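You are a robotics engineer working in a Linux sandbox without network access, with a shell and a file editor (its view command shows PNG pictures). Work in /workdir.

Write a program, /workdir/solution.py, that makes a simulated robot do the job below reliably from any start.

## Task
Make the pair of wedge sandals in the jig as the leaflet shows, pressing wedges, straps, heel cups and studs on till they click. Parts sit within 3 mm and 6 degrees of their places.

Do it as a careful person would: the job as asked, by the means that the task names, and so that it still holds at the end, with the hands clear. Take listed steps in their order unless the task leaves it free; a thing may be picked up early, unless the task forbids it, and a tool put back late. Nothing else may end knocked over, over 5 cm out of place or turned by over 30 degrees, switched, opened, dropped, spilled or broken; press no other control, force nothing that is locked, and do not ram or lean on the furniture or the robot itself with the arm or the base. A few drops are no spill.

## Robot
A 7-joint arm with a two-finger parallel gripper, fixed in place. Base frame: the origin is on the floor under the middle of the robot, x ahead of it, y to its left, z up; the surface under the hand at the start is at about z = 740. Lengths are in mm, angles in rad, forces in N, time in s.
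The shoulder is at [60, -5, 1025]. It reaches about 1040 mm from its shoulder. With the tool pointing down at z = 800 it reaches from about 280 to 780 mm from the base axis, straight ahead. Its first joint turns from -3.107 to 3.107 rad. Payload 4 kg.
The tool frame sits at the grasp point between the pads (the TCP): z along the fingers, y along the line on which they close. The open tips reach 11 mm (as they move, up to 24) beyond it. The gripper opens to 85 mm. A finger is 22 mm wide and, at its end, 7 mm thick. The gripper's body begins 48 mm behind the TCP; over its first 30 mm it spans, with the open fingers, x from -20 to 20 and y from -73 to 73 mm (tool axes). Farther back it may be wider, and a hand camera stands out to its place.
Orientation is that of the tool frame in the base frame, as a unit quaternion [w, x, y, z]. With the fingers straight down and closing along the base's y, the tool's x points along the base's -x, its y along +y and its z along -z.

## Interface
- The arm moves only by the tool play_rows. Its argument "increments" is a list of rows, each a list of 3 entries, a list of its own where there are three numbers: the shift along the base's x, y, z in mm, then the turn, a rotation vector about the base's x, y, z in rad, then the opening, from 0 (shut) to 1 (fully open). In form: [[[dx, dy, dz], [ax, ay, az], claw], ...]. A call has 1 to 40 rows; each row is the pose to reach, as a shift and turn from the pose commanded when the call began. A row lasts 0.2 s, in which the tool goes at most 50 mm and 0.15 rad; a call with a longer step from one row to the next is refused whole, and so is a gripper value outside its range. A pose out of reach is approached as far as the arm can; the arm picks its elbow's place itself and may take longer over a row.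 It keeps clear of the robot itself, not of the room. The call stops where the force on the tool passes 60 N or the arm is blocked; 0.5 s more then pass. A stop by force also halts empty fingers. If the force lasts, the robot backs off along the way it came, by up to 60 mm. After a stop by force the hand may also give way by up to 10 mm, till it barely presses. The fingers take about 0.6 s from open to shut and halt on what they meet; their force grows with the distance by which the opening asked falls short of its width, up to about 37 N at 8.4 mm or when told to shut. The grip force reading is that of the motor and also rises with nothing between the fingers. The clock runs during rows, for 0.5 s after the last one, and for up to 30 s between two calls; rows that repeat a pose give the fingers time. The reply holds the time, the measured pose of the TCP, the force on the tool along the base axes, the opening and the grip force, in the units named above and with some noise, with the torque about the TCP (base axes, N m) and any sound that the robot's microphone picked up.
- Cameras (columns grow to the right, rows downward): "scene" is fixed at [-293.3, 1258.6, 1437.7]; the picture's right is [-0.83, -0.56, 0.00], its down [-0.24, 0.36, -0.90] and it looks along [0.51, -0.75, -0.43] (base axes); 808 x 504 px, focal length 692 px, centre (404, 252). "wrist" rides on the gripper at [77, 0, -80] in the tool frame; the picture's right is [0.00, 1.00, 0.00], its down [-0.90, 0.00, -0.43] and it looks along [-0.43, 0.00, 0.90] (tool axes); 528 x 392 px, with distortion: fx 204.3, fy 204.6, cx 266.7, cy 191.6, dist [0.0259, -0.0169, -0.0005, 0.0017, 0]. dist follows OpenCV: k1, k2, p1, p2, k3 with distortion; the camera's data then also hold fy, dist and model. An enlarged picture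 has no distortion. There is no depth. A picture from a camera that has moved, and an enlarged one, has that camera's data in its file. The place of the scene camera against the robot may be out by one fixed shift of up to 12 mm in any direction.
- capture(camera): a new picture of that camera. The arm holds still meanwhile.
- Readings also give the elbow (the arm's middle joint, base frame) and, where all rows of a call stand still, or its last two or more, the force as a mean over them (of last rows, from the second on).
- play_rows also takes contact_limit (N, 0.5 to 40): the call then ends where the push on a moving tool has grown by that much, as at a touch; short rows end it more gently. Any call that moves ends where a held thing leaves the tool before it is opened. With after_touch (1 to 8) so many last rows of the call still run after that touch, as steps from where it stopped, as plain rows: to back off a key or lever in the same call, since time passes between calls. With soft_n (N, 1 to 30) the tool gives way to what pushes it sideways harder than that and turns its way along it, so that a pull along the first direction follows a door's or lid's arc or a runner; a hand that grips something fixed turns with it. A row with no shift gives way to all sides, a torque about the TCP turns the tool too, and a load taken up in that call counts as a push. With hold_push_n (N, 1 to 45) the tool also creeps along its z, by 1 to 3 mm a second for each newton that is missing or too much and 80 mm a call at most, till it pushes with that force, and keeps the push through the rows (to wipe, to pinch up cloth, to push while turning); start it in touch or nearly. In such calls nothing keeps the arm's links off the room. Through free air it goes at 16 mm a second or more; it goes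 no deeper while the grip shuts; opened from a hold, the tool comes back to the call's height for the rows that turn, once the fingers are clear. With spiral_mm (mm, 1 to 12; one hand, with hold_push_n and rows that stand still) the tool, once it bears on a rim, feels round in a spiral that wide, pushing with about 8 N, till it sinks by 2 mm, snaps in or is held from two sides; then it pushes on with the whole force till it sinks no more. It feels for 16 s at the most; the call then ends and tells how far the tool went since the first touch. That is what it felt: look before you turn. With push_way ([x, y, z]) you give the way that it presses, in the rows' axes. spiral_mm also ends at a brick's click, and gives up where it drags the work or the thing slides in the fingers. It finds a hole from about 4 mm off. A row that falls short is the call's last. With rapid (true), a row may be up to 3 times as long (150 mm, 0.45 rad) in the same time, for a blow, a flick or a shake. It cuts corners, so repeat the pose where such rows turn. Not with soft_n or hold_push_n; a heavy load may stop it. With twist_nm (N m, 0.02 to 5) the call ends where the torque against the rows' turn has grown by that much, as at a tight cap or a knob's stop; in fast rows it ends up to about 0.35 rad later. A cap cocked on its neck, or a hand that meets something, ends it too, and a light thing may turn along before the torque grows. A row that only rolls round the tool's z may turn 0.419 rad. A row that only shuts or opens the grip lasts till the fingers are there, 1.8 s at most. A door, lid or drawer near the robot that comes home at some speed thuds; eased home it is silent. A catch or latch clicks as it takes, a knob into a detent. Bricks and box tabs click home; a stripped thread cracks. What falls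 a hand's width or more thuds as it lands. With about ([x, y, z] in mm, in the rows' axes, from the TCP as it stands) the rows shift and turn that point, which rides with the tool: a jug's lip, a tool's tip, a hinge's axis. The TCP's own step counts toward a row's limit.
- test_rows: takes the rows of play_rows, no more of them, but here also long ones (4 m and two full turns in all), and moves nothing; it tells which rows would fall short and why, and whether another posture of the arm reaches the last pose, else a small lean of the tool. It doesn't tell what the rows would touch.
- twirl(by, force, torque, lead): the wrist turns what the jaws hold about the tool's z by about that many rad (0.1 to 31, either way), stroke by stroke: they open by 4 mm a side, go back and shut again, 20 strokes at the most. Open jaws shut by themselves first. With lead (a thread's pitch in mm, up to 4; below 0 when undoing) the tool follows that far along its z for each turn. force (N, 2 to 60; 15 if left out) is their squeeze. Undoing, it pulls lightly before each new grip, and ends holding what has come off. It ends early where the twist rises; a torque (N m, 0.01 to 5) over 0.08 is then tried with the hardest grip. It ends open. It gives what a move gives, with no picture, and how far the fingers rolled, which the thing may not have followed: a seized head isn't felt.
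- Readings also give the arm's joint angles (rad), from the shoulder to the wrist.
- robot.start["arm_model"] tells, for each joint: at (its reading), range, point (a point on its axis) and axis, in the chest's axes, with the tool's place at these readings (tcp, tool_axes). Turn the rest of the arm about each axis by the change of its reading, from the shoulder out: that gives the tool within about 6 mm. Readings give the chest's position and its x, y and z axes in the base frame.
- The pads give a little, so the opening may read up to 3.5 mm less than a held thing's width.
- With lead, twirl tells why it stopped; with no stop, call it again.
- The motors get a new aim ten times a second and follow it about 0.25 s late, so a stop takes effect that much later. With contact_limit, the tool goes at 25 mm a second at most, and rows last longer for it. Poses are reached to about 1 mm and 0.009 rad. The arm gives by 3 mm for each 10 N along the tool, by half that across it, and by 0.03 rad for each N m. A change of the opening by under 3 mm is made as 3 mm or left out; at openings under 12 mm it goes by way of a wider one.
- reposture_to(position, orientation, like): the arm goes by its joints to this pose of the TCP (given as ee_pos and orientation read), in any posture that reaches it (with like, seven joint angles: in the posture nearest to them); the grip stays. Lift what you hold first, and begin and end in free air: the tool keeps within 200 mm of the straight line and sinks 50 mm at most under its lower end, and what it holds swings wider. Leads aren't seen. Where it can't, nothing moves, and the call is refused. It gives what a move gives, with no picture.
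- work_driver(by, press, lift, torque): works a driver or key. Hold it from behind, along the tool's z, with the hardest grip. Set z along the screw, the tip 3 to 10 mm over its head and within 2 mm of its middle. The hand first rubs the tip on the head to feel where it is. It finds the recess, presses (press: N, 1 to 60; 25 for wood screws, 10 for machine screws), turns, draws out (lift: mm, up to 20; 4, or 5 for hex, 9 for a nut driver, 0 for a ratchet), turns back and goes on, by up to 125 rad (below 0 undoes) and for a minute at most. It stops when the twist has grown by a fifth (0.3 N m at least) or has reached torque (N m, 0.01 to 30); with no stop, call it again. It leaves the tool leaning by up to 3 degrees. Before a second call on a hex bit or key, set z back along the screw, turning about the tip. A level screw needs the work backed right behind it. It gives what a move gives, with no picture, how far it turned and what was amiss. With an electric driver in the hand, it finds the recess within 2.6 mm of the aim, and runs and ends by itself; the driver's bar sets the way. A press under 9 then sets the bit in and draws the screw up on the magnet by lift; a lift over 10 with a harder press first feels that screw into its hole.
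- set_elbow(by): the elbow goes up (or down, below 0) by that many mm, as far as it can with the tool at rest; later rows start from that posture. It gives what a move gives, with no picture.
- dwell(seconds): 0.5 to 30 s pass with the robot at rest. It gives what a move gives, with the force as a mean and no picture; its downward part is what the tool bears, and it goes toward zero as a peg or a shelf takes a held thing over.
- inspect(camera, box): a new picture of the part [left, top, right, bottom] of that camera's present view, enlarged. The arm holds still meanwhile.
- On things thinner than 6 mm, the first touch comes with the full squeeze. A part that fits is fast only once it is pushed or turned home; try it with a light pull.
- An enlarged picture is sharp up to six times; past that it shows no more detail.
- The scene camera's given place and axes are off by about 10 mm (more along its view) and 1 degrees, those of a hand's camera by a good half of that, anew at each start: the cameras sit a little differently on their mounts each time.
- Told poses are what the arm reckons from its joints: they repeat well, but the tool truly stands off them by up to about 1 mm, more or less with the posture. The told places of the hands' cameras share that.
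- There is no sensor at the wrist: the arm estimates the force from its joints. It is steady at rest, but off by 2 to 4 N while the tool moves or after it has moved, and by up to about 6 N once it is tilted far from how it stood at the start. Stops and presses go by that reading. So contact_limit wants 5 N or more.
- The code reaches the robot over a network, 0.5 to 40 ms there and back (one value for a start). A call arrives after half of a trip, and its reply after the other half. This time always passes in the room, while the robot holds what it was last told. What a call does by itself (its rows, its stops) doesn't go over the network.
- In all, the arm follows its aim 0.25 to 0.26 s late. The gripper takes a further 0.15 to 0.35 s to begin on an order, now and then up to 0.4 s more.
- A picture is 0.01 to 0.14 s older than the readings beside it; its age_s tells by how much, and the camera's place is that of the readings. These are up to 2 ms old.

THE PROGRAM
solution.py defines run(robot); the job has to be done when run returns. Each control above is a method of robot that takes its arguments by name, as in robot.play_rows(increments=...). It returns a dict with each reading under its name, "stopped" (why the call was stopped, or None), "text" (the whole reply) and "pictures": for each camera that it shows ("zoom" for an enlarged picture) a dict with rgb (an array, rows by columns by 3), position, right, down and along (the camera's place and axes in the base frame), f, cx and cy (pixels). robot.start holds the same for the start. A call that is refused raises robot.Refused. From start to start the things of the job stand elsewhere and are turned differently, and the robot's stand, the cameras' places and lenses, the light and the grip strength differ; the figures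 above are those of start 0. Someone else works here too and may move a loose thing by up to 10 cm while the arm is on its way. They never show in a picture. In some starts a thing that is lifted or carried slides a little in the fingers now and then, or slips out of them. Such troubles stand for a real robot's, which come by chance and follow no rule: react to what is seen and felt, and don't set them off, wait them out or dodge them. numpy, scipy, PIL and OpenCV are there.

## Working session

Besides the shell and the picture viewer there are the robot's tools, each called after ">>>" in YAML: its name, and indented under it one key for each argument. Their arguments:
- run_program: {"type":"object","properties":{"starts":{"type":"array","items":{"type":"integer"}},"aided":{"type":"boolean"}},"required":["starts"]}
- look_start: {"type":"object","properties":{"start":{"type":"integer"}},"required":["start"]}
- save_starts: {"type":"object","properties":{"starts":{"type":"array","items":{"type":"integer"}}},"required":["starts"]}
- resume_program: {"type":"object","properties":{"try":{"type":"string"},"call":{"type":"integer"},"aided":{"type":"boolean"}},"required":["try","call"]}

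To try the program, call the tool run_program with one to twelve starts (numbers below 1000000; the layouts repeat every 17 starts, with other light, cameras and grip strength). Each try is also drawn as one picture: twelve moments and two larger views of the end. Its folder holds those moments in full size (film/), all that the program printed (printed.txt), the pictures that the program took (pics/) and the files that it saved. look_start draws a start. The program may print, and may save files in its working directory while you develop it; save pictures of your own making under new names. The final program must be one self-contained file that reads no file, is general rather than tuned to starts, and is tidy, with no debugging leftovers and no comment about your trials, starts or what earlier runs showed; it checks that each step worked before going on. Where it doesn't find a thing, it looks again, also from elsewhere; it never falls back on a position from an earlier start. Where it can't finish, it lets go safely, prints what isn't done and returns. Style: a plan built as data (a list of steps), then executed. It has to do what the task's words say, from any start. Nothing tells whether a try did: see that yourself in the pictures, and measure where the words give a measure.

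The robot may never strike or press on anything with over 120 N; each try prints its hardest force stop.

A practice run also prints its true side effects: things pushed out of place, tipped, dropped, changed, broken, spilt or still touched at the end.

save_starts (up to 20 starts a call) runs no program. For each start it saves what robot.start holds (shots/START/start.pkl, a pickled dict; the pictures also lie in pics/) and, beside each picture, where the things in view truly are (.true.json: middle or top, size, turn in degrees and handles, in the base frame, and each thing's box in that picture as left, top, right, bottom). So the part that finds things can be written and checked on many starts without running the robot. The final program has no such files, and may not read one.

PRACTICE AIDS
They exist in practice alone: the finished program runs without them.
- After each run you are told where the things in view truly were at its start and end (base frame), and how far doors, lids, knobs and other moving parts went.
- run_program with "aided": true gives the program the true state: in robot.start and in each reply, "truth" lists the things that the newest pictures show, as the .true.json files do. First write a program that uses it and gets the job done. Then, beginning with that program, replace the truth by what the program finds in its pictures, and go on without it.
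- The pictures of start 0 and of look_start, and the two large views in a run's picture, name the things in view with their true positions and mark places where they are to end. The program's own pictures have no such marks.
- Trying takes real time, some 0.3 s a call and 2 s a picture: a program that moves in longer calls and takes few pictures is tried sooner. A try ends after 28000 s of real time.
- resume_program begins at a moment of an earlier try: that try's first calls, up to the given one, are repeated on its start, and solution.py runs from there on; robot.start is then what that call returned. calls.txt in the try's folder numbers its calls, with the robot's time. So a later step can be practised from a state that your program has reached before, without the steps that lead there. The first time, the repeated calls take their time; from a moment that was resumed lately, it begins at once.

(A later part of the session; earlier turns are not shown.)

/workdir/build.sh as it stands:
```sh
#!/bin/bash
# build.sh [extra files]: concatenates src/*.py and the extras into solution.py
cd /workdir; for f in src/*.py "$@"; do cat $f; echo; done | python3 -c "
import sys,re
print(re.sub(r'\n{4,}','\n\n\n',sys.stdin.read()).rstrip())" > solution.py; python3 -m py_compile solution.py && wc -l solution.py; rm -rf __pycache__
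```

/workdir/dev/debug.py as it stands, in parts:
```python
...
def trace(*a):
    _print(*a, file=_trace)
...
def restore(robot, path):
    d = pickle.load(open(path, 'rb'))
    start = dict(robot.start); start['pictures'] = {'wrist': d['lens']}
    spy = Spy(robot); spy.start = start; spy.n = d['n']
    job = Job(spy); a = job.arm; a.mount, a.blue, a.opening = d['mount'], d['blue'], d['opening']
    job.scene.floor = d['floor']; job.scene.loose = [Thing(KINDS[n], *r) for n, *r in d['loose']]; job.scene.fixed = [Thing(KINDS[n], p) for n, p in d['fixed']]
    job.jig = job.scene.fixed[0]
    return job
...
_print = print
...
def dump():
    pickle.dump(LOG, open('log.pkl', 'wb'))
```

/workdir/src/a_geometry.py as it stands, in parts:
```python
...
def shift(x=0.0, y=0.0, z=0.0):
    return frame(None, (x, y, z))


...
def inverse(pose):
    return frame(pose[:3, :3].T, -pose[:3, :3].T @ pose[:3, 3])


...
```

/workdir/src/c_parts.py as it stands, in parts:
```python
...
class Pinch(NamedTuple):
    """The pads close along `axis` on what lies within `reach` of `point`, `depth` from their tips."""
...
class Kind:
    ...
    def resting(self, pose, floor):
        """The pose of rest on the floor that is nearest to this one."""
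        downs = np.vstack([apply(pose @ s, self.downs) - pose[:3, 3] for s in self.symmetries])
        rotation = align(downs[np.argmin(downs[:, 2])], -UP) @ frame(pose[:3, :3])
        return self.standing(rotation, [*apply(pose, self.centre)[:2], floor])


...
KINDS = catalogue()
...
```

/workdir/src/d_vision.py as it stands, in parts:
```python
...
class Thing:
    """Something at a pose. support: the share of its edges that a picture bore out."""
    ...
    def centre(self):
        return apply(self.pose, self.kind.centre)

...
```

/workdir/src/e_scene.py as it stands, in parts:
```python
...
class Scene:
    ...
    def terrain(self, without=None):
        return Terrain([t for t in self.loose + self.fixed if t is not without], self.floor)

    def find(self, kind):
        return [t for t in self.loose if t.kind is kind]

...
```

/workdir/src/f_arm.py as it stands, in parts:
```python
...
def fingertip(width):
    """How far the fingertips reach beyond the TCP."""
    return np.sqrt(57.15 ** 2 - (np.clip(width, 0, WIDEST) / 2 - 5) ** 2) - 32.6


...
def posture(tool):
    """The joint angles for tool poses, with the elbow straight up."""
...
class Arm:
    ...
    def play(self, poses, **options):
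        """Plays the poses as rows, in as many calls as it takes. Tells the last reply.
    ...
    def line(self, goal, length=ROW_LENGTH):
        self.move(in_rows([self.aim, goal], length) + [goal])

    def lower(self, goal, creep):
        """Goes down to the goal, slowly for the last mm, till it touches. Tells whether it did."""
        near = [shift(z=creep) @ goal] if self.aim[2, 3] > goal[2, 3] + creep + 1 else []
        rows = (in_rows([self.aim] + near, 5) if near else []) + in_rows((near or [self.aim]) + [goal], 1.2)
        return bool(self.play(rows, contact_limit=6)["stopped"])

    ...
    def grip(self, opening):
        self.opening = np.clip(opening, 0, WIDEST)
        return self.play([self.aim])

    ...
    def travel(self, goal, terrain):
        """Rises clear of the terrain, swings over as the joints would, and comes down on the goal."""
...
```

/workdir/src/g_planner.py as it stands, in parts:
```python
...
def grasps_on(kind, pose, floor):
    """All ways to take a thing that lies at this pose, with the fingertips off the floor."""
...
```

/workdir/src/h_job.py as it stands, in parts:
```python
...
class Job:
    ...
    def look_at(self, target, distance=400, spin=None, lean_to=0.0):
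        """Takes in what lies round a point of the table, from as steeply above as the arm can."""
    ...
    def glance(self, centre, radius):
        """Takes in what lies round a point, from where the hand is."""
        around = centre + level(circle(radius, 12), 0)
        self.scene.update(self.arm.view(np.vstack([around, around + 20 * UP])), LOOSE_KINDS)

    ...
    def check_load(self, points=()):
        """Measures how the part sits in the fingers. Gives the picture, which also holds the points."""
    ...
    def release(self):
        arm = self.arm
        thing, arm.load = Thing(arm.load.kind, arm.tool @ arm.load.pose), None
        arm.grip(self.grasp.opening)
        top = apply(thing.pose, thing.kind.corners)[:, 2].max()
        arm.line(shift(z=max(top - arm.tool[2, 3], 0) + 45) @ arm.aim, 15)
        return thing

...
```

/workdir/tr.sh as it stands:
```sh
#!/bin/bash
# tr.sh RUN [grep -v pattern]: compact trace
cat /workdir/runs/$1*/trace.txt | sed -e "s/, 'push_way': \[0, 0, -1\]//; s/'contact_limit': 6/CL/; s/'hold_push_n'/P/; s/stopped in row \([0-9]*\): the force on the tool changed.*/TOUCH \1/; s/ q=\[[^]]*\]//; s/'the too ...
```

>>> run_program:
  starts: [1,2,3,4]

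```text
start 1: the program ran to its end; ended at 1097 s after 610 calls; force stops 0; side effects: none; picture: runs/029_start1/film.png
truly, at the start (base frame, mm): left outsole middle [452.0, 289.0, 752.0], turned -93.0 degrees; left midsole middle [444.0, 397.0, 744.0], turned -89.0 degrees; large flower middle [638.0, 204.0, 743.0], turned -86.0 degrees; small flower middle [699.0, 482.0, 743.0], turned -174.0 degrees; right outsole middle [438.0, -112.0, 752.0], turned -91.0 degrees; right midsole middle [450.0, -209.0, 744.0], turned -90.0 degrees; large flower middle [640.0, -13.0, 743.0], turned -90.0 degrees; small flower middle [731.0, 171.0, 743.0], turned 98.0 degrees; left cork wedge middle [418.0, 583.0, 758.0], turned -173.0 degrees; left toe strap middle [609.0, 608.0, 751.0], turned -154.0 degrees; narrow strap middle [737.0, 401.0, 749.0], turned -19.0 degrees; instep strap middle [732.0, 259.0, 750.0], turned 129.0 degrees; heel cup middle [638.0, 128.0, 761.0], turned -101.0 degrees; flower stud middle [707.0, 95.0, 746.0], turned -37.0 degrees; right cork wedge middle [469.0, -400.0, 758.0], turned -164.0 degrees; right toe strap middle [711.0, -230.0, 751.0], turned -28.0 degrees
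truly, at the end (base frame, mm): left outsole middle [458.0, 157.0, 762.0], turned -90.0 degrees; left midsole middle [457.0, 157.0, 762.0], turned -90.0 degrees; large flower middle [521.0, 157.0, 824.0], turned -91.0 degrees; small flower middle [522.0, 42.0, 831.0], turned 149.0 degrees; right outsole middle [459.0, 42.0, 762.0], turned -90.0 degrees; right midsole middle [458.0, 42.0, 762.0], turned -90.0 degrees; large flower middle [521.0, 42.0, 824.0], turned -39.0 degrees; small flower middle [521.0, 157.0, 831.0], turned 89.0 degrees; left cork wedge middle [458.0, 157.0, 785.0], turned -90.0 degrees; left toe strap middle [521.0, 157.0, 807.0], turned -90.0 degrees; narrow strap middle [471.0, 162.0, 805.0], turned -90.0 degrees; instep strap middle [425.0, 38.0, 815.0], turned -90.0 degrees; heel cup middle [363.0, 41.0, 814.0], turned -90.0 degrees; flower stud middle [521.0, 157.0, 841.0], turned -50.0 degrees; right cork wedge middle [459.0, 42.0, 785.0], turned -90.0 degrees; right toe strap middle [522.0, 42.0, 808.0], turned -90.0 degrees
right outsole: the fingers met something
right outsole: stopped in row 7: the held thing left the tool; the commanded pose is now the measured one
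Both sandals are made.

start 2: the program ran to its end; ended at 187 s after 105 calls; force stops 0; side effects: none; picture: runs/029_start2/film.png
truly, at the start (base frame, mm): left outsole middle [395.0, 181.0, 752.0], turned -89.0 degrees; left midsole middle [401.0, 296.0, 744.0], turned -91.0 degrees; large flower middle [652.0, -48.0, 743.0], turned -171.0 degrees; small flower middle [669.0, 168.0, 743.0], turned -1.0 degrees; right outsole middle [401.0, -193.0, 752.0], turned -91.0 degrees; right midsole middle [395.0, -299.0, 744.0], turned -90.0 degrees; large flower middle [590.0, -113.0, 743.0], turned -90.0 degrees; small flower middle [680.0, 62.0, 743.0], turned -60.0 degrees; left cork wedge middle [351.0, 493.0, 758.0], turned -11.0 degrees; left toe strap middle [650.0, 520.0, 751.0], turned -146.0 degrees; narrow strap middle [601.0, 281.0, 754.0], turned 84.0 degrees; instep strap middle [685.0, 412.0, 750.0], turned -77.0 degrees; heel cup middle [599.0, 69.0, 761.0], turned 55.0 degrees; flower stud middle [657.0, 328.0, 746.0], turned -149.0 degrees; right cork wedge middle [439.0, -504.0, 758.0], turned 161.0 degrees; right toe strap middle [655.0, -303.0, 751.0], turned -16.0 degrees
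truly, at the end (base frame, mm): left outsole middle [408.0, 58.0, 762.0], turned -90.0 degrees; left midsole middle [401.0, 296.0, 744.0], turned -91.0 degrees; large flower middle [652.0, -48.0, 743.0], turned -171.0 degrees; small flower middle [669.0, 168.0, 743.0], turned -1.0 degrees; right outsole middle [407.0, -59.0, 762.0], turned -91.0 degrees; right midsole middle [395.0, -299.0, 744.0], turned -90.0 degrees; large flower middle [590.0, -113.0, 743.0], turned -90.0 degrees; small flower middle [680.0, 62.0, 743.0], turned -60.0 degrees; left cork wedge middle [351.0, 493.0, 758.0], turned -11.0 degrees; left toe strap middle [650.0, 520.0, 751.0], turned -146.0 degrees; narrow strap middle [601.0, 281.0, 754.0], turned 84.0 degrees; instep strap middle [685.0, 412.0, 750.0], turned -77.0 degrees; heel cup middle [599.0, 69.0, 761.0], turned 55.0 degrees; flower stud middle [657.0, 328.0, 746.0], turned -149.0 degrees; right cork wedge middle [439.0, -504.0, 758.0], turned 161.0 degrees; right toe strap middle [655.0, -303.0, 751.0], turned -16.0 degrees
left outsole: stopped in row 6: the held thing left the tool; the commanded pose is now the measured one
right outsole: the part is not home
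right outsole: the right outsole can't be taken
right outsole: the right outsole can't be taken
right outsole: the arm fell short
right outsole: the arm fell short
right outsole: the arm fell short
Stopped: the right outsole would not go on
Not done: right outsole, left midsole, right midsole, left wedge, right wedge, left toe strap, right toe strap, left narrow strap, right narrow strap, left instep strap, right instep strap, left heel cup, right heel cup, left large flower, right large flower, left small flower, right small flower, left stud, right stud

start 3: the program ran to its end; ended at 275 s after 147 calls; force stops 0; side effects: none; picture: runs/029_start3/film.png
truly, at the start (base frame, mm): left outsole middle [422.0, 352.0, 752.0], turned -90.0 degrees; left midsole middle [465.0, 456.0, 744.0], turned -92.0 degrees; large flower middle [703.0, 478.0, 743.0], turned 22.0 degrees; small flower middle [615.0, 127.0, 743.0], turned -33.0 degrees; right outsole middle [413.0, -35.0, 752.0], turned -78.0 degrees; right midsole middle [450.0, -159.0, 744.0], turned -90.0 degrees; large flower middle [709.0, 72.0, 743.0], turned -78.0 degrees; small flower middle [739.0, 238.0, 743.0], turned 151.0 degrees; left cork wedge middle [458.0, 636.0, 758.0], turned 40.0 degrees; left toe strap middle [771.0, 599.0, 751.0], turned 153.0 degrees; narrow strap middle [641.0, 284.0, 752.0], turned -179.0 degrees; instep strap middle [726.0, 157.0, 750.0], turned -62.0 degrees; heel cup middle [635.0, 206.0, 761.0], turned -77.0 degrees; flower stud middle [750.0, 303.0, 746.0], turned 107.0 degrees; right cork wedge middle [411.0, -350.0, 758.0], turned -154.0 degrees; right toe strap middle [697.0, -122.0, 751.0], turned -150.0 degrees
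truly, at the end (base frame, mm): left outsole middle [458.0, 208.0, 762.0], turned -91.0 degrees; left midsole middle [458.0, 207.0, 762.0], turned -91.0 degrees; large flower middle [703.0, 478.0, 743.0], turned 22.0 degrees; small flower middle [615.0, 127.0, 743.0], turned -33.0 degrees; right outsole middle [459.0, 92.0, 762.0], turned -90.0 degrees; right midsole middle [450.0, -159.0, 744.0], turned -90.0 degrees; large flower middle [709.0, 72.0, 743.0], turned -78.0 degrees; small flower middle [739.0, 238.0, 743.0], turned 151.0 degrees; left cork wedge middle [458.0, 636.0, 758.0], turned 40.0 degrees; left toe strap middle [771.0, 599.0, 751.0], turned 153.0 degrees; narrow strap middle [641.0, 284.0, 752.0], turned -179.0 degrees; instep strap middle [726.0, 157.0, 750.0], turned -62.0 degrees; heel cup middle [635.0, 206.0, 761.0], turned -77.0 degrees; flower stud middle [750.0, 303.0, 746.0], turned 107.0 degrees; right cork wedge middle [411.0, -350.0, 758.0], turned -154.0 degrees; right toe strap middle [697.0, -122.0, 751.0], turned -150.0 degrees
left outsole: the fingers met something
left outsole: stopped in row 4: the held thing left the tool; the commanded pose is now the measured one
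right outsole: stopped in row 7: the held thing left the tool; the commanded pose is now the measured one
left midsole: the part is not home
left midsole: the left midsole can't be taken
left midsole: the left midsole can't be taken
left midsole: the left midsole can't be taken
left midsole: the left midsole can't be taken
left midsole: the left midsole can't be taken
Stopped: the left midsole would not go on
Not done: left midsole, right midsole, left wedge, right wedge, left toe strap, right toe strap, left narrow strap, right narrow strap, left instep strap, right instep strap, left heel cup, right heel cup, left large flower, right large flower, left small flower, right small flower, left stud, right stud

start 4: the program ran to its end; ended at 240 s after 129 calls; force stops 0; side effects: none; picture: runs/029_start4/film.png
truly, at the start (base frame, mm): left outsole middle [440.0, 259.0, 752.0], turned -92.0 degrees; left midsole middle [450.0, 359.0, 744.0], turned -90.0 degrees; large flower middle [813.0, 301.0, 743.0], turned -166.0 degrees; small flower middle [721.0, 215.0, 743.0], turned 93.0 degrees; right outsole middle [438.0, -141.0, 752.0], turned -90.0 degrees; right midsole middle [453.0, -252.0, 744.0], turned -93.0 degrees; large flower middle [643.0, -28.0, 743.0], turned -4.0 degrees; small flower middle [717.0, 165.0, 743.0], turned -12.0 degrees; left cork wedge middle [444.0, 529.0, 758.0], turned -45.0 degrees; left toe strap middle [654.0, 516.0, 753.0], turned 86.0 degrees; narrow strap middle [624.0, 320.0, 754.0], turned 177.0 degrees; instep strap middle [745.0, 68.0, 750.0], turned 179.0 degrees; heel cup middle [664.0, 80.0, 761.0], turned -101.0 degrees; flower stud middle [760.0, 2.0, 746.0], turned 102.0 degrees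; right cork wedge middle [435.0, -362.0, 758.0], turned -93.0 degrees; right toe strap middle [740.0, -287.0, 751.0], turned 170.0 degrees
truly, at the end (base frame, mm): left outsole middle [459.0, 108.0, 762.0], turned -90.0 degrees; left midsole middle [459.0, 108.0, 762.0], turned -90.0 degrees; large flower middle [813.0, 301.0, 743.0], turned -166.0 degrees; right outsole middle [458.0, -8.0, 762.0], turned -89.0 degrees; right midsole middle [459.0, -7.0, 762.0], turned -89.0 degrees; large flower middle [643.0, -28.0, 743.0], turned -4.0 degrees; left cork wedge middle [444.0, 529.0, 758.0], turned -45.0 degrees; left toe strap middle [654.0, 516.0, 753.0], turned 86.0 degrees; narrow strap middle [624.0, 320.0, 754.0], turned 177.0 degrees; instep strap middle [745.0, 68.0, 750.0], turned 179.0 degrees; heel cup middle [664.0, 80.0, 761.0], turned -101.0 degrees; right cork wedge middle [435.0, -362.0, 758.0], turned -93.0 degrees; right toe strap middle [740.0, -287.0, 751.0], turned 170.0 degrees; narrow strap middle [585.0, -478.0, 749.0], turned -55.0 degrees; instep strap middle [698.0, -449.0, 750.0], turned 150.0 degrees; heel cup middle [727.0, -155.0, 761.0], turned -84.0 degrees
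right midsole: the part is not home
right midsole: the right midsole can't be taken
right midsole: the right midsole can't be taken
right midsole: the right midsole can't be taken
right midsole: the right midsole can't be taken
right midsole: the arm fell short
Stopped: the right midsole would not go on
Not done: right midsole, left wedge, right wedge, left toe strap, right toe strap, left narrow strap, right narrow strap, left instep strap, right instep strap, left heel cup, right heel cup, left large flower, right large flower, left small flower, right small flower, left stud, right stud
```

```bash
cd /workdir; ./tr.sh 029_start2 'play\[[0-9]*\] d=[^{]*$\|^ [+~-] ' | cut -c1-150 | head -70
```

```text
 #2 15.8s repo[0] p=[406.5, 151.1, 951.0] F=[0.6, 0.1, 1.1] w=85.3/0 
CAL [0.9, 0.93, 0.88, 0.91] [-5.45 4.1 3.24] [ 4.85 -1.58 6.87] jig [408.22 -0.12 750.2 ] [ 0.01 -0. -89.93] worst 1.0
STEP 0 left outsole call=31 t=77 cpu=30
 PICK left outsole c=[395.3 180.8 752.2] yaw=-89.4 tilt=0.0 sup=0.94 seen=0.83 w=54.3 lean=13 goal=[372.25 184.92 762.64]
 #35 89.4s play[14] d=[ -0.2 0.1 -43.4] {CL} p=[372.3, 185.0, 759.8] F=[0.0, -0.9, 3.5] w=64.4/0 TOUCH 14
!! left outsole: stopped in row 6: the held thing left the tool; the commanded pose is now the measured one
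 PICK left outsole c=[388. 138.2 760.1] yaw=-80.2 tilt=8.8 sup=0.94 seen=1.00 w=54.1 lean=9 goal=[366.9 141.21 769.01]
 #46 106.1s play[10] d=[ 0. -0. -45.5] {CL} p=[366.7, 141.4, 768.7] F=[0.1, -0.1, 1.8] w=64.0/0 
 load sup=0.83 moved [-0.1 0.17 1.04] [-1.8 -0.6 0. ]
 load sup=0.83 moved [-0.08 -0.1 0.2 ] [0.1 0. 0. ]
 base [ 0.06 -0.02 -0.53] [ 0.07 0.11 -0.08]
 AIMED goal=[387.41 62.28 774.52] off [ 0.29 0.22 10.08] [0.25 0.19 0.14]
 #54 116.3s play[11] d=[ -0.1 -0. -13.2] {CL} p=[387.4, 62.3, 773.8] F=[0.0, -0.5, 3.2] w=39.2/8 TOUCH 11
 base [ 0.05 -0.06 -0.43] [ 0.17 -0.01 -0.06]
 SEEN [ 0.05 0.08 -0.17] [-0.15 -0.01 0.1 ] mis=0.5 sup=0.90
STEP 1 right outsole call=57 t=119 cpu=35
 PICK right outsole c=[ 401. -193.3 752.3] yaw=-91.4 tilt=0.0 sup=0.95 seen=0.83 w=54.1 lean=13 goal=[ 378.11 -197.27 762.68]
 #61 127.4s play[14] d=[ 0.1 -0.1 -43.3] {CL} p=[378.1, -197.0, 759.7] F=[0.1, 0.4, 2.9] w=64.8/0 TOUCH 13
 load sup=0.78 moved [ 1.17 -1. 5.79] [-0.4 -7.6 -2.9]
 load sup=0.77 moved [ 0.23 -0.21 0. ] [-0.4 0. -0.7]
 base [-0.13 -0.68 -0.42] [ 0.05 -0.19 -0.06]
 AIMED goal=[381.43 -62.01 777.67] off [ 0.17 0.01 10.23] [-0.03 -0.04 0.13]
 #70 138.7s play[12] d=[ -0. -0. -13.2] {CL} p=[381.9, -62.6, 781.0] F=[0.6, 0.0, 2.5] w=38.4/7 TOUCH 8
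 #71 140.2s play[5] d=[0. 0. 0.] {P: 10.0} p=[381.8, -62.4, 778.8] F=[-1.4, 0.4, 8.2] w=38.4/7 
 #72 141.7s play[5] d=[0. 0. 0.] {P: 3.0} p=[381.8, -62.2, 778.9] F=[1.0, -0.2, 1.7] w=38.4/6 
 base [-0.02 0.06 -0.24] [ 0.2 -0.08 0.03]
 SEEN [ 0.99 -1.02 -0.44] [-0.2 0.27 -0.94] mis=3.2 sup=0.90
 #77 149.4s play[15] d=[ -0. 0. -43.1] {CL} p=[395.3, -57.8, 781.9] F=[-1.1, 0.6, 4.2] w=0.0/36 TOUCH 15
 #78 150.9s play[5] d=[0. 0. 0.] {P: 10.0} p=[395.4, -57.9, 781.7] F=[-1.8, 0.5, 10.4] w=0.0/39 
 #79 152.4s play[5] d=[0. 0. 0.] {P: 3.0} p=[395.4, -57.9, 781.9] F=[-0.4, 0.2, 2.3] w=0.0/36 
 base [ 0.27 -0.07 -0.54] [ 0.16 -0.07 0.03]
 SEEN [ 0.78 -0.66 -0.02] [-0.13 0.32 -0.9 ] mis=2.7 sup=0.91
 #83 159.0s play[14] d=[ 0. 0.1 -42.9] {CL} p=[395.0, -57.9, 781.8] F=[0.0, 0.3, 4.1] w=0.0/39 TOUCH 14
 #84 160.5s play[5] d=[0. 0. 0.] {P: 10.0} p=[395.1, -57.9, 781.7] F=[-0.5, -0.2, 9.6] w=0.0/38 
 #85 162.0s play[5] d=[0. 0. 0.] {P: 3.0} p=[395.0, -58.0, 782.4] F=[0.2, -0.2, 0.9] w=0.0/40 
 base [ 0.06 -0.3 -0.37] [0.11 0. 0.03]
 SEEN [ 0.81 -0.69 -0.09] [-0.16 0.33 -0.89] mis=2.7 sup=0.92
 #89 168.7s play[14] d=[ 0. 0. -42.9] {CL} p=[395.6, -57.8, 781.7] F=[-0.8, 0.1, 3.3] w=0.0/38 TOUCH 14
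 #90 170.2s play[5] d=[0. 0. 0.] {P: 10.0} p=[395.5, -57.9, 781.6] F=[-2.1, 0.2, 11.4] w=0.0/40 
 #91 171.7s play[5] d=[0. 0. 0.] {P: 3.0} p=[395.2, -57.7, 782.0] F=[-0.4, -0.6, 2.0] w=0.0/38 
!! right outsole: the part is not home
!! right outsole: the right outsole can't be taken
!! right outsole: the right outsole can't be taken
 #100 183.3s play[3] d=[-50.9 1. -29.9] p=[293.7, -59.9, 1013.3] F=[-0.3, -0.5, -0.5] w=70.4/0 {'out of reach, approached as far as the arm can': "row
!! right outsole: the arm fell short
 #101 184.0s play[3] d=[ 0. 0. 30.] p=[293.7, -59.9, 1013.4] F=[-0.4, -0.7, -0.4] w=70.4/0 {'out of reach, approached as far as the arm can': "row 1 (
 #102 184.8s play[3] d=[-50.6 0.7 -30. ] p=[293.7, -59.9, 1013.4] F=[-0.3, -0.6, -0.4] w=70.4/0 {'out of reach, approached as far as the arm can': "ro
!! right outsole: the arm fell short
 #103 185.5s play[4] d=[ 0. 0. 30.] p=[293.7, -59.9, 1013.4] F=[-0.2, -0.7, -0.3] w=70.4/0 {'out of reach, approached as far as the arm can': "row 1 (
 #104 186.3s play[3] d=[-50.6 0.7 -30. ] p=[293.7, -59.9, 1013.4] F=[-0.3, -0.6, -0.5] w=70.4/0 {'out of reach, approached as far as the arm can': "ro
!! right outsole: the arm fell short
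!! Stopped: the right outsole would not go on
 #105 187.1s play[4] d=[ 0. 0. 30.] p=[293.7, -59.9, 1013.4] F=[-0.3, -0.7, -0.6] w=70.4/0 {'out of reach, approached as far as the arm can': "row 1 (
!! Not done: right outsole, left midsole, right midsole, left wedge, right wedge, left toe strap, right toe strap, left narrow strap, right narrow str
```

```bash
cd /workdir && grep -n "^   #3[3-9] \|^   #4[0-3] \|#100 \|#9[2-9] " runs/029_start2/trace.txt | cut -c1-420; for s in 1 3; do grep -B6 -A1 "left the tool;\|met something" runs/029_start$s/trace.txt | grep -v " view \|^      " | cut -c1-200; done; grep -m1 "out of reach" runs/029_start4/trace.txt | cut -c1-500
```

```text
64:   #33 view 16 f=217
66:   #34 86.2s play[5] d=[ -0.3  -0.6 -62.3]  p=[373.0, 184.4, 799.2] F=[0.1, -0.1, 1.3] w=64.0/0   
67:   #35 89.4s play[14] d=[ -0.2   0.1 -43.4] {'contact_limit': 6} p=[372.3, 185.0, 759.8] F=[0.0, -0.9, 3.5] w=64.4/0  stopped in row 14: the force on the tool changed by as much  
68:   #36 90.3s play[2] d=[-0.  -0.   2.9]  p=[372.1, 184.8, 762.7] F=[0.2, -0.7, 0.8] w=64.4/0   
69:   #37 91.5s play[1] d=[0. 0. 0.]  p=[372.6, 184.5, 764.6] F=[0.2, -0.1, 4.8] w=39.2/8   
70:   #38 92.8s play[4] d=[ 0.  0. 25.]  p=[372.0, 184.4, 787.8] F=[0.2, 0.7, -1.9] w=38.8/7   
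71:   #39 94.4s play[8] d=[  13.3 -123.1   12.5]  p=[385.3, 63.2, 823.0] F=[-1.0, 1.3, 1.8] w=37.2/0 q=[-0.3  0.7 -0.6  2.   0.4  0.9 -0.6] stopped in row 6: the held thing left the tool; the commande 
73:   #40 96.3s play[7] d=[ 0.  0. 87.]  p=[385.4, 63.1, 910.0] F=[0.3, 1.3, -0.1] w=37.2/0   
74:   #41 97.8s play[4] d=[-51.1  -9.1  73.2]  p=[334.4, 53.8, 982.9] F=[-0.3, 0.3, 0.6] w=70.0/0   
75:   #42 view 17 f=334
77:   #43 101.3s play[5] d=[  32.5   87.1 -114.1]  p=[366.4, 141.0, 868.5] F=[0.0, -0.4, 2.1] w=64.4/0   
145:   #92 173.2s play[5] d=[ 0.  0. 50.]  p=[395.3, -57.9, 832.2] F=[0.4, 0.1, 0.2] w=70.4/0   
147:   #93 175.1s play[7] d=[ 0.   0.  77.8]  p=[395.5, -57.8, 910.2] F=[0.0, -1.2, -1.1] w=70.4/0   
148:   #94 176.5s play[3] d=[-51.   -1.3  73.4]  p=[344.7, -59.5, 983.3] F=[1.4, 0.1, 0.7] w=70.4/0   
149:   #95 view 28 f=334
151:   #96 178.3s play[3] d=[ 0.  0. 30.]  p=[344.2, -59.5, 1013.3] F=[-0.2, -1.5, 0.7] w=70.4/0   
152:   #97 180.2s play[3] d=[-50.5  -0.6 -29.9]  p=[293.5, -59.5, 983.0] F=[1.7, -0.3, 1.3] w=70.4/0   
153:   #98 view 29 f=334
155:   #99 182.4s play[3] d=[ 0.  0. 30.]  p=[293.8, -59.9, 1013.6] F=[-0.3, -0.6, -0.4] w=70.4/0   
156:   #100 183.3s play[3] d=[-50.9   1.  -29.9]  p=[293.7, -59.9, 1013.3] F=[-0.3, -0.5, -0.5] w=70.4/0   {'out of reach, approached as far as the arm can': "row 1 (row 1: the arm would meet the robot's body; short by 29.0 mm and 0.0 rad)"}
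STEP 1 right outsole call=46 t=101 cpu=33
   #47 103.9s play[8] d=[ -18.9 -279.6   41.5]  p=[417.6, -116.8, 861.2] F=[0.5, 0.6, 1.6] w=64.7/0 q=[-0.9  0.6 -0.8  2.   0.6  0.8 -0.3]  
  PICK right outsole    c=[ 437.9 -110.9  752.9] yaw=-91.0 tilt=0.0 sup=0.95 seen=1.00 w=54.0 lean=0 goal=[ 417.76 -115.71  762.27]
   #49 107.0s play[5] d=[  0.    0.7 -62.3]  p=[418.0, -115.3, 798.6] F=[0.3, -0.1, 0.3] w=64.7/0   
   #50 109.5s play[9] d=[ -0.   -0.1 -36.4] {'contact_limit': 6} p=[418.2, -115.6, 765.3] F=[-0.7, 1.1, 1.6] w=64.7/1  stopped in row 9: the force on the tool changed by as much a 
!! right outsole: the fingers met something
   #51 112.3s play[11] d=[  0.    0.  145.4]  p=[417.6, -115.8, 910.6] F=[0.1, 0.2, 0.4] w=64.7/0 q=[-1.   0.5 -0.9  1.9  0.5  1.  -0.2]  
--
  PICK right outsole    c=[ 409.8 -100.6  752.9] yaw=-90.8 tilt=0.0 sup=0.89 seen=0.83 w=54.3 lean=13 goal=[ 386.48 -104.65  763.34]
   #56 119.6s play[5] d=[  0.2  -0.1 -62.2]  p=[386.7, -104.5, 800.0] F=[-1.2, 0.9, 0.6] w=64.7/0   
   #57 123.0s play[14] d=[ -0.   -0.  -43.4] {'contact_limit': 6} p=[386.2, -104.5, 759.8] F=[-0.1, -0.3, 2.3] w=64.7/0  stopped in row 14: the force on the tool changed by as much  
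   #58 123.9s play[2] d=[ 0.1 -0.   2.9]  p=[386.1, -104.4, 762.4] F=[-1.1, 0.1, -0.4] w=64.7/0   
   #59 125.2s play[1] d=[0. 0. 0.]  p=[386.9, -104.6, 764.7] F=[-1.5, 0.2, 5.4] w=38.9/8   
   #60 126.5s play[4] d=[ 0.  0. 25.]  p=[386.7, -104.5, 787.9] F=[-1.2, 0.3, -0.4] w=38.9/7   
   #61 128.3s play[9] d=[ 48.4 142.6  11.4]  p=[434.7, 37.2, 821.9] F=[0.1, 1.4, 0.4] w=36.7/0 q=[-0.4  0.8 -0.8  1.8  0.5  1.  -0.6] stopped in row 7: the held thing left the tool; the commande 
!! right outsole: stopped in row 7: the held thing left the tool; the commanded pose is now the measured one
   #62 130.2s play[7] d=[ 0.   0.  88.8]  p=[434.5, 37.1, 910.7] F=[-1.5, -0.4, 0.2] w=36.7/0   
STEP 0 left outsole call=31 t=75 cpu=31
   #32 81.2s play[20] d=[-268.9  704.5 -192.7]  p=[402.5, 357.3, 860.6] F=[0.7, -0.3, -1.3] w=64.4/0 q=[ 1.2  0.7  0.7  1.6 -0.5  1.  -0.4]  
  PICK left outsole     c=[422.6 351.5 752.5] yaw=-89.9 tilt=0.0 sup=0.94 seen=1.00 w=54.1 lean=0 goal=[402.59 356.67 761.8 ]
   #34 84.0s play[5] d=[ -0.1  -0.6 -62.2]  p=[403.3, 357.7, 797.9] F=[0.8, 0.1, 1.9] w=64.4/0   
   #35 86.5s play[9] d=[ -0.1  -0.2 -36.4] {'contact_limit': 6} p=[402.6, 358.0, 765.1] F=[0.2, -2.4, 1.5] w=64.4/0  stopped in row 9: the force on the tool changed by as much a 
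!! left outsole: the fingers met something
   #36 89.2s play[11] d=[  0.    0.  145.1]  p=[402.9, 357.1, 910.6] F=[0.2, -0.6, -0.3] w=64.4/0 q=[ 1.2  0.6  0.7  1.6 -0.4  1.1 -0.4]  
--
   #39 94.2s play[4] d=[  25.9   45.1 -128.8]  p=[381.4, 377.6, 860.2] F=[-1.9, -2.0, 1.6] w=64.0/0   
  PICK left outsole     c=[400.5 372.4 752.5] yaw=-89.0 tilt=0.0 sup=0.93 seen=1.00 w=54.1 lean=0 goal=[380.39 377.27 761.86]
   #41 97.0s play[5] d=[ -0.5  -0.3 -62. ]  p=[381.1, 377.7, 798.5] F=[0.4, -0.6, 0.7] w=64.4/0   
   #42 99.3s play[9] d=[ -0.1  -0.1 -36.6] {'contact_limit': 6} p=[380.7, 377.3, 762.1] F=[0.2, -1.2, 0.9] w=64.0/0   
   #43 100.7s play[1] d=[0. 0. 0.]  p=[381.0, 377.4, 764.6] F=[-3.5, -0.5, 8.8] w=30.7/13   
   #44 101.8s play[4] d=[ 0.  0. 25.]  p=[380.5, 376.7, 787.1] F=[0.0, -2.4, -0.6] w=36.3/0  stopped in row 4: the held thing left the tool; the commande 
!! left outsole: stopped in row 4: the held thing left the tool; the commanded pose is now the measured one
   #45 105.0s play[10] d=[  0.    0.  123.1]  p=[380.0, 375.6, 910.3] F=[1.6, -1.8, -0.3] w=36.3/0 q=[ 1.3  0.6  0.6  1.6 -0.4  1.1 -0.5]  
--
  PICK right outsole    c=[412.6 -34.6 752.5] yaw=-78.1 tilt=0.0 sup=0.93 seen=0.99 w=54.1 lean=13 goal=[391.26 -43.76 762.9 ]
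   #65 134.4s play[5] d=[ -2.6   0.5 -61.8]  p=[391.3, -43.8, 799.5] F=[-0.8, -1.8, 0.2] w=64.0/0   
   #66 137.7s play[14] d=[ -0.    0.  -43.5] {'contact_limit': 6} p=[391.8, -44.1, 759.9] F=[-1.2, -1.9, 1.7] w=64.0/0  stopped in row 14: the force on the tool changed by as much  
   #67 138.6s play[2] d=[-0.1  0.1  2.9]  p=[392.2, -43.5, 763.2] F=[-0.8, -1.5, -1.8] w=64.0/0   
   #68 140.5s play[1] d=[0. 0. 0.]  p=[393.2, -43.5, 764.8] F=[1.5, -1.0, 5.6] w=38.5/6   
   #69 141.8s play[4] d=[ 0.  0. 25.]  p=[391.3, -43.4, 787.4] F=[-1.1, -1.9, -1.4] w=38.5/5   
   #70 143.8s play[8] d=[ 46.1 130.7  13.3]  p=[438.1, 87.6, 811.6] F=[-0.9, -0.9, 0.8] w=36.3/0 q=[ 0.6  0.7  0.6  1.8 -0.4  1.   0.2] stopped in row 7: the held thing left the tool; the commande 
!! right outsole: stopped in row 7: the held thing left the tool; the commanded pose is now the measured one
   #71 145.9s play[8] d=[ 0.   0.  98.6]  p=[438.2, 87.5, 910.3] F=[2.0, -1.6, 0.3] w=36.3/0 q=[ 0.6  0.5  0.6  1.7 -0.3  1.2  0.1]  
   #128 238.4s play[3] d=[-59.3   0.2 -30. ]  p=[162.2, -15.0, 993.5] F=[0.2, -0.9, -1.0] w=70.0/0   {'out of reach, approached as far as the arm can': "row 2 (row 2: the arm would meet the robot's body; short by 17.0 mm and 0.0 rad)"}
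```

```bash
cd /workdir && cat > dev/run_x.py <<'EOF'
def run(robot):
    try:
        job = restore(robot, '/workdir/runs/029_start2/state_0.pkl'); arm, scene = job.arm, job.scene
        kind = KINDS['left outsole']
        for width, dz, y in [(46, 0, -20), (37, 0, -20), (28, 0, -20), (15, 0, -20), (0, 0, -20), (37, 0, 0)]:
            thing = scene.find(kind)[0]
            kind.pinches = [Pinch((0, y, 5), (1, 0, 0), 50, 3.8)]
            g = min((g for g in grasps_on(kind, thing.pose, scene.floor) if g.pose[2, 2] < -0.999), key=lambda g: abs(posture(thing.pose @ g.pose)[6]))
            arm.opening = g.opening
            arm.travel(shift(z=90) @ thing.pose @ g.pose, scene.terrain()); job.glance(thing.centre, 150)
            thing = scene.find(kind)[0]
            goal = thing.pose @ g.pose
            arm.line(shift(z=20) @ goal); arm.lower(shift(z=-9) @ goal, 12)
            floor = arm.tool[2, 3] - fingertip(arm.width)
            goal[2, 3] = floor + fingertip(max(width, 25)) + 0.8
            arm.line(goal); arm.grip(width); arm.play([arm.aim] * 3)
            trace('TEST', width, y, 'floor', floor, arm.width, arm.squeeze)
            job.grasp = g; scene.loose.remove(thing); arm.load = Thing(kind, inverse(arm.tool) @ thing.pose)
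            try:
                arm.line(shift(z=12) @ arm.aim, 10); job.check_load()
                here = arm.aim
                for k in range(2):
                    arm.line(shift(0, 140, 0) @ here); arm.line(here)
                job.check_load()
            except Trouble as t:
                trace('!!', t)
            arm.line(shift(z=2) @ goal, 5) if arm.holding else None
            t = job.release(); t.pose = kind.resting(t.pose, scene.floor); scene.loose.append(t)
            job.look_at(np.r_[t.centre[:2] + [0, 50], scene.floor], 380)
    except Exception:
        trace(traceback.format_exc()); _print(traceback.format_exc()[-150:])
    finally:
        dump()
EOF
./build.sh dev/debug.py dev/run_x.py
```

```text
1810 solution.py
```

>>> resume_program:
  try: "029_start2"
  call: 31

```text
start 2: the program ran to its end; ended at 224 s after 110 calls; force stops 0; side effects: none; picture: runs/030_start2/film.png
truly, at the start (base frame, mm): left outsole middle [395.0, 181.0, 752.0], turned -89.0 degrees; left midsole middle [401.0, 296.0, 744.0], turned -91.0 degrees; large flower middle [652.0, -48.0, 743.0], turned -171.0 degrees; small flower middle [669.0, 168.0, 743.0], turned -1.0 degrees; right outsole middle [401.0, -193.0, 752.0], turned -91.0 degrees; right midsole middle [395.0, -299.0, 744.0], turned -90.0 degrees; large flower middle [590.0, -113.0, 743.0], turned -90.0 degrees; small flower middle [680.0, 62.0, 743.0], turned -60.0 degrees; left cork wedge middle [351.0, 493.0, 758.0], turned -11.0 degrees; left toe strap middle [650.0, 520.0, 751.0], turned -146.0 degrees; narrow strap middle [601.0, 281.0, 754.0], turned 84.0 degrees; instep strap middle [685.0, 412.0, 750.0], turned -77.0 degrees; heel cup middle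 [599.0, 69.0, 761.0], turned 55.0 degrees; flower stud middle [657.0, 328.0, 746.0], turned -149.0 degrees; right cork wedge middle [439.0, -504.0, 758.0], turned 161.0 degrees; right toe strap middle [655.0, -303.0, 751.0], turned -16.0 degrees
truly, at the end (base frame, mm): left outsole middle [401.0, 222.0, 752.0], turned -92.0 degrees; left midsole middle [388.0, 372.0, 744.0], turned -36.0 degrees; large flower middle [652.0, -48.0, 743.0], turned -171.0 degrees; small flower middle [669.0, 168.0, 743.0], turned -1.0 degrees; right outsole middle [401.0, -193.0, 752.0], turned -91.0 degrees; right midsole middle [395.0, -299.0, 744.0], turned -90.0 degrees; large flower middle [590.0, -113.0, 743.0], turned -90.0 degrees; small flower middle [680.0, 62.0, 743.0], turned -60.0 degrees; left cork wedge middle [350.0, 504.0, 758.0], turned -13.0 degrees; left toe strap middle [650.0, 520.0, 751.0], turned -146.0 degrees; narrow strap middle [601.0, 281.0, 754.0], turned 84.0 degrees; instep strap middle [685.0, 412.0, 750.0], turned -77.0 degrees; heel cup middle [599.0, 69.0, 761.0], turned 55.0 degrees; flower stud middle [657.0, 328.0, 746.0], turned -149.0 degrees; right cork wedge middle [439.0, -504.0, 758.0], turned 161.0 degrees; right toe strap middle [655.0, -303.0, 751.0], turned -16.0 degrees
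```

```bash
cd /workdir && ./tr.sh 030 '^ [+~-] ' | grep -B2 -A8 TEST | grep -v "CL\|^--" | sed 's/d=\[[^]]*\]//' | cut -c1-120
```

```text
 #37 88.7s play[1]  p=[375.2, 185.4, 763.1] F=[1.5, 1.6, 3.1] w=47.2/4 
 #38 89.8s play[3]  p=[375.2, 185.4, 763.1] F=[1.4, 2.1, 3.4] w=47.2/4 
TEST 46 -20 floor 740.2378621624587 47.2 3.5
 #39 90.9s play[3]  p=[375.3, 185.4, 774.9] F=[0.5, -1.1, -2.7] w=46.8/2 
 load sup=0.84 moved [-0.38 0.17 1.36] [ 0.3 -5. -0.1]
 #41 92.4s play[4]  p=[374.6, 325.3, 774.6] F=[0.5, 0.2, -0.1] w=46.8/2 
 #42 93.6s play[4]  p=[374.9, 184.3, 774.8] F=[0.6, 0.8, 2.0] w=46.1/0 stopped in row 4: the held thing left the tool; t
!! stopped in row 4: the held thing left the tool; the commanded pose is now the measured one
 #43 94.7s play[1]  p=[374.9, 184.6, 774.7] F=[0.5, 0.6, 1.0] w=64.4/0 
 #44 96.2s play[5]  p=[374.9, 184.6, 825.3] F=[1.3, 0.9, 0.3] w=64.0/0 
 #45 98.1s play[6]  p=[350.9, 206.6, 1033.7] F=[1.2, 0.5, 0.2] w=64.4/0 
 #52 109.0s play[1]  p=[378.2, 227.7, 765.5] F=[-1.7, 0.1, 3.9] w=39.2/7 
 #53 110.1s play[3]  p=[378.2, 227.7, 765.5] F=[-1.9, 0.2, 3.9] w=39.2/7 
TEST 37 -20 floor 740.1301429424303 39.2 7.3
 #54 111.2s play[3]  p=[378.7, 227.0, 776.0] F=[-0.3, 0.3, -1.9] w=38.8/7 
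 load sup=0.86 moved [ 0.27 -0.29 -0.26] [0.1 0.2 0. ]
 #56 112.8s play[4]  p=[377.6, 367.3, 775.5] F=[1.3, -1.4, 0.7] w=38.8/7 
 #57 114.1s play[4]  p=[378.0, 226.6, 776.1] F=[0.2, 1.7, 0.7] w=38.8/7 
 #58 115.4s play[4]  p=[378.3, 367.7, 775.5] F=[-0.7, -2.1, 0.6] w=38.8/7 
 #59 116.7s play[4]  p=[378.7, 227.0, 776.2] F=[1.3, 0.3, -0.9] w=38.8/7 
 load sup=0.86 moved [ 0.81 -0.14 0.55] [ 0.6 -0.8 0.4]
 #61 118.1s play[4]  p=[378.1, 226.8, 766.3] F=[0.4, -0.4, 3.4] w=38.8/7 
 #71 134.8s play[1]  p=[378.8, 226.7, 767.6] F=[-1.9, -0.5, 7.2] w=32.3/20 
 #72 135.9s play[3]  p=[378.8, 226.6, 767.4] F=[-1.8, -0.5, 6.8] w=33.6/24 
TEST 28 -20 floor 740.1466102840496 33.6 24.5
 #73 137.0s play[3]  p=[379.7, 226.3, 776.6] F=[0.1, -0.3, -2.3] w=32.1/19 
 load sup=0.77 moved [ 0.19 -0.15 -0.51] [-0.1 0.4 -0.3]
 #75 138.4s play[4]  p=[378.7, 367.1, 776.4] F=[0.7, -1.9, 0.7] w=32.1/18 
 #76 139.7s play[4]  p=[378.8, 225.7, 777.3] F=[-0.9, 0.1, 0.1] w=32.3/19 
 #77 141.0s play[4]  p=[379.4, 366.5, 776.4] F=[0.1, -1.2, -0.1] w=32.3/19 
 #78 142.3s play[4]  p=[380.0, 226.0, 776.6] F=[0.8, 1.3, 0.0] w=32.3/19 
 load sup=0.83 moved [-0.23 0.12 0.55] [ 1. -1. 1.2]
 #80 143.5s play[3]  p=[379.1, 226.9, 767.4] F=[-0.3, -0.2, 3.7] w=32.3/19 
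 #90 159.8s play[1]  p=[379.9, 226.5, 765.4] F=[-0.9, -1.9, 5.6] w=29.5/48 
 #91 160.9s play[3]  p=[380.0, 226.5, 765.5] F=[-0.7, -1.9, 6.0] w=28.8/48 
TEST 15 -20 floor 740.2378621624587 28.8 48.2
 #92 162.1s play[3]  p=[379.8, 226.9, 776.4] F=[1.3, 0.3, -2.0] w=28.0/48 
 load sup=0.72 moved [ 1.03 0. -1.62] [-0.2 0.8 -0.7]
 #94 163.4s play[4]  p=[379.3, 367.0, 776.7] F=[0.4, -0.6, -0.7] w=28.0/49 
 #95 164.9s play[4]  p=[379.1, 226.4, 776.9] F=[0.7, 0.2, -0.4] w=28.0/49 
 #96 166.4s play[4]  p=[379.1, 367.5, 776.5] F=[0.3, 0.1, -1.1] w=28.0/48 
 #97 167.7s play[4]  p=[379.9, 226.8, 776.8] F=[-0.3, 1.0, 0.8] w=28.0/49 
 load sup=0.76 moved [-0.09 0.22 0.46] [ 0.2 -0.2 0.8]
 #99 168.9s play[3]  p=[380.0, 226.7, 767.5] F=[-0.4, 0.2, 2.7] w=28.0/49 
 #109 184.7s play[1]  p=[380.2, 227.0, 766.7] F=[-1.7, 0.5, 7.1] w=28.8/48 
 #110 185.8s play[3]  p=[380.3, 226.9, 766.6] F=[-0.6, 0.6, 6.1] w=28.4/46 
TEST 0 -20 floor 740.1301429424303 28.4 46.4
 #111 186.9s play[3]  p=[380.0, 226.8, 776.9] F=[0.1, 0.1, -2.6] w=28.4/45 
 load sup=0.75 moved [ 0.62 -0.2 -1.55] [-0.1 0.6 -1. ]
 #113 188.3s play[4]  p=[379.5, 367.7, 776.6] F=[-0.5, -0.7, 1.5] w=28.4/45 
 #114 189.6s play[4]  p=[379.8, 226.3, 776.8] F=[0.1, 0.8, -0.4] w=28.4/45 
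 #115 190.9s play[4]  p=[380.0, 367.2, 776.6] F=[-0.2, -0.9, 0.5] w=28.4/45 
 #116 192.2s play[4]  p=[379.7, 226.7, 777.9] F=[0.3, 0.5, -0.3] w=28.4/45 
 load sup=0.70 moved [ 0.21 -0.04 -0.25] [-0.2 0.1 -0.4]
 #118 194.9s play[4]  p=[380.2, 226.8, 767.0] F=[0.5, -0.6, 1.8] w=28.4/44 
 #128 210.7s play[1]  p=[399.8, 226.2, 766.9] F=[-1.3, -2.5, 7.5] w=40.0/12 
 #129 211.8s play[3]  p=[399.8, 226.2, 766.9] F=[-1.2, -2.4, 7.5] w=40.0/12 
TEST 37 0 floor 740.0278088519943 40.0 12.1
 #130 212.9s play[3]  p=[400.0, 225.9, 776.0] F=[-0.4, -0.1, -1.5] w=40.0/12 
 load sup=0.78 moved [ 0.1 -0.4 0.38] [0.5 0.1 2.1]
 #132 214.4s play[4]  p=[400.2, 366.5, 775.6] F=[0.9, -1.2, 0.3] w=40.0/11 
 #133 215.9s play[4]  p=[400.2, 225.6, 776.2] F=[0.1, 0.1, -0.2] w=40.0/11 
 #134 217.2s play[4]  p=[399.4, 366.4, 775.8] F=[0.4, -1.2, 0.7] w=40.0/12 
 #135 218.7s play[4]  p=[399.9, 225.2, 776.2] F=[-0.3, -0.1, -0.1] w=40.0/12 
 load sup=0.72 moved [-0.27 -0.11 -0.13] [ 0.7 -0.6 0.7]
 #137 220.1s play[4]  p=[400.0, 226.1, 766.5] F=[-0.9, 0.0, 3.8] w=40.0/12 
```

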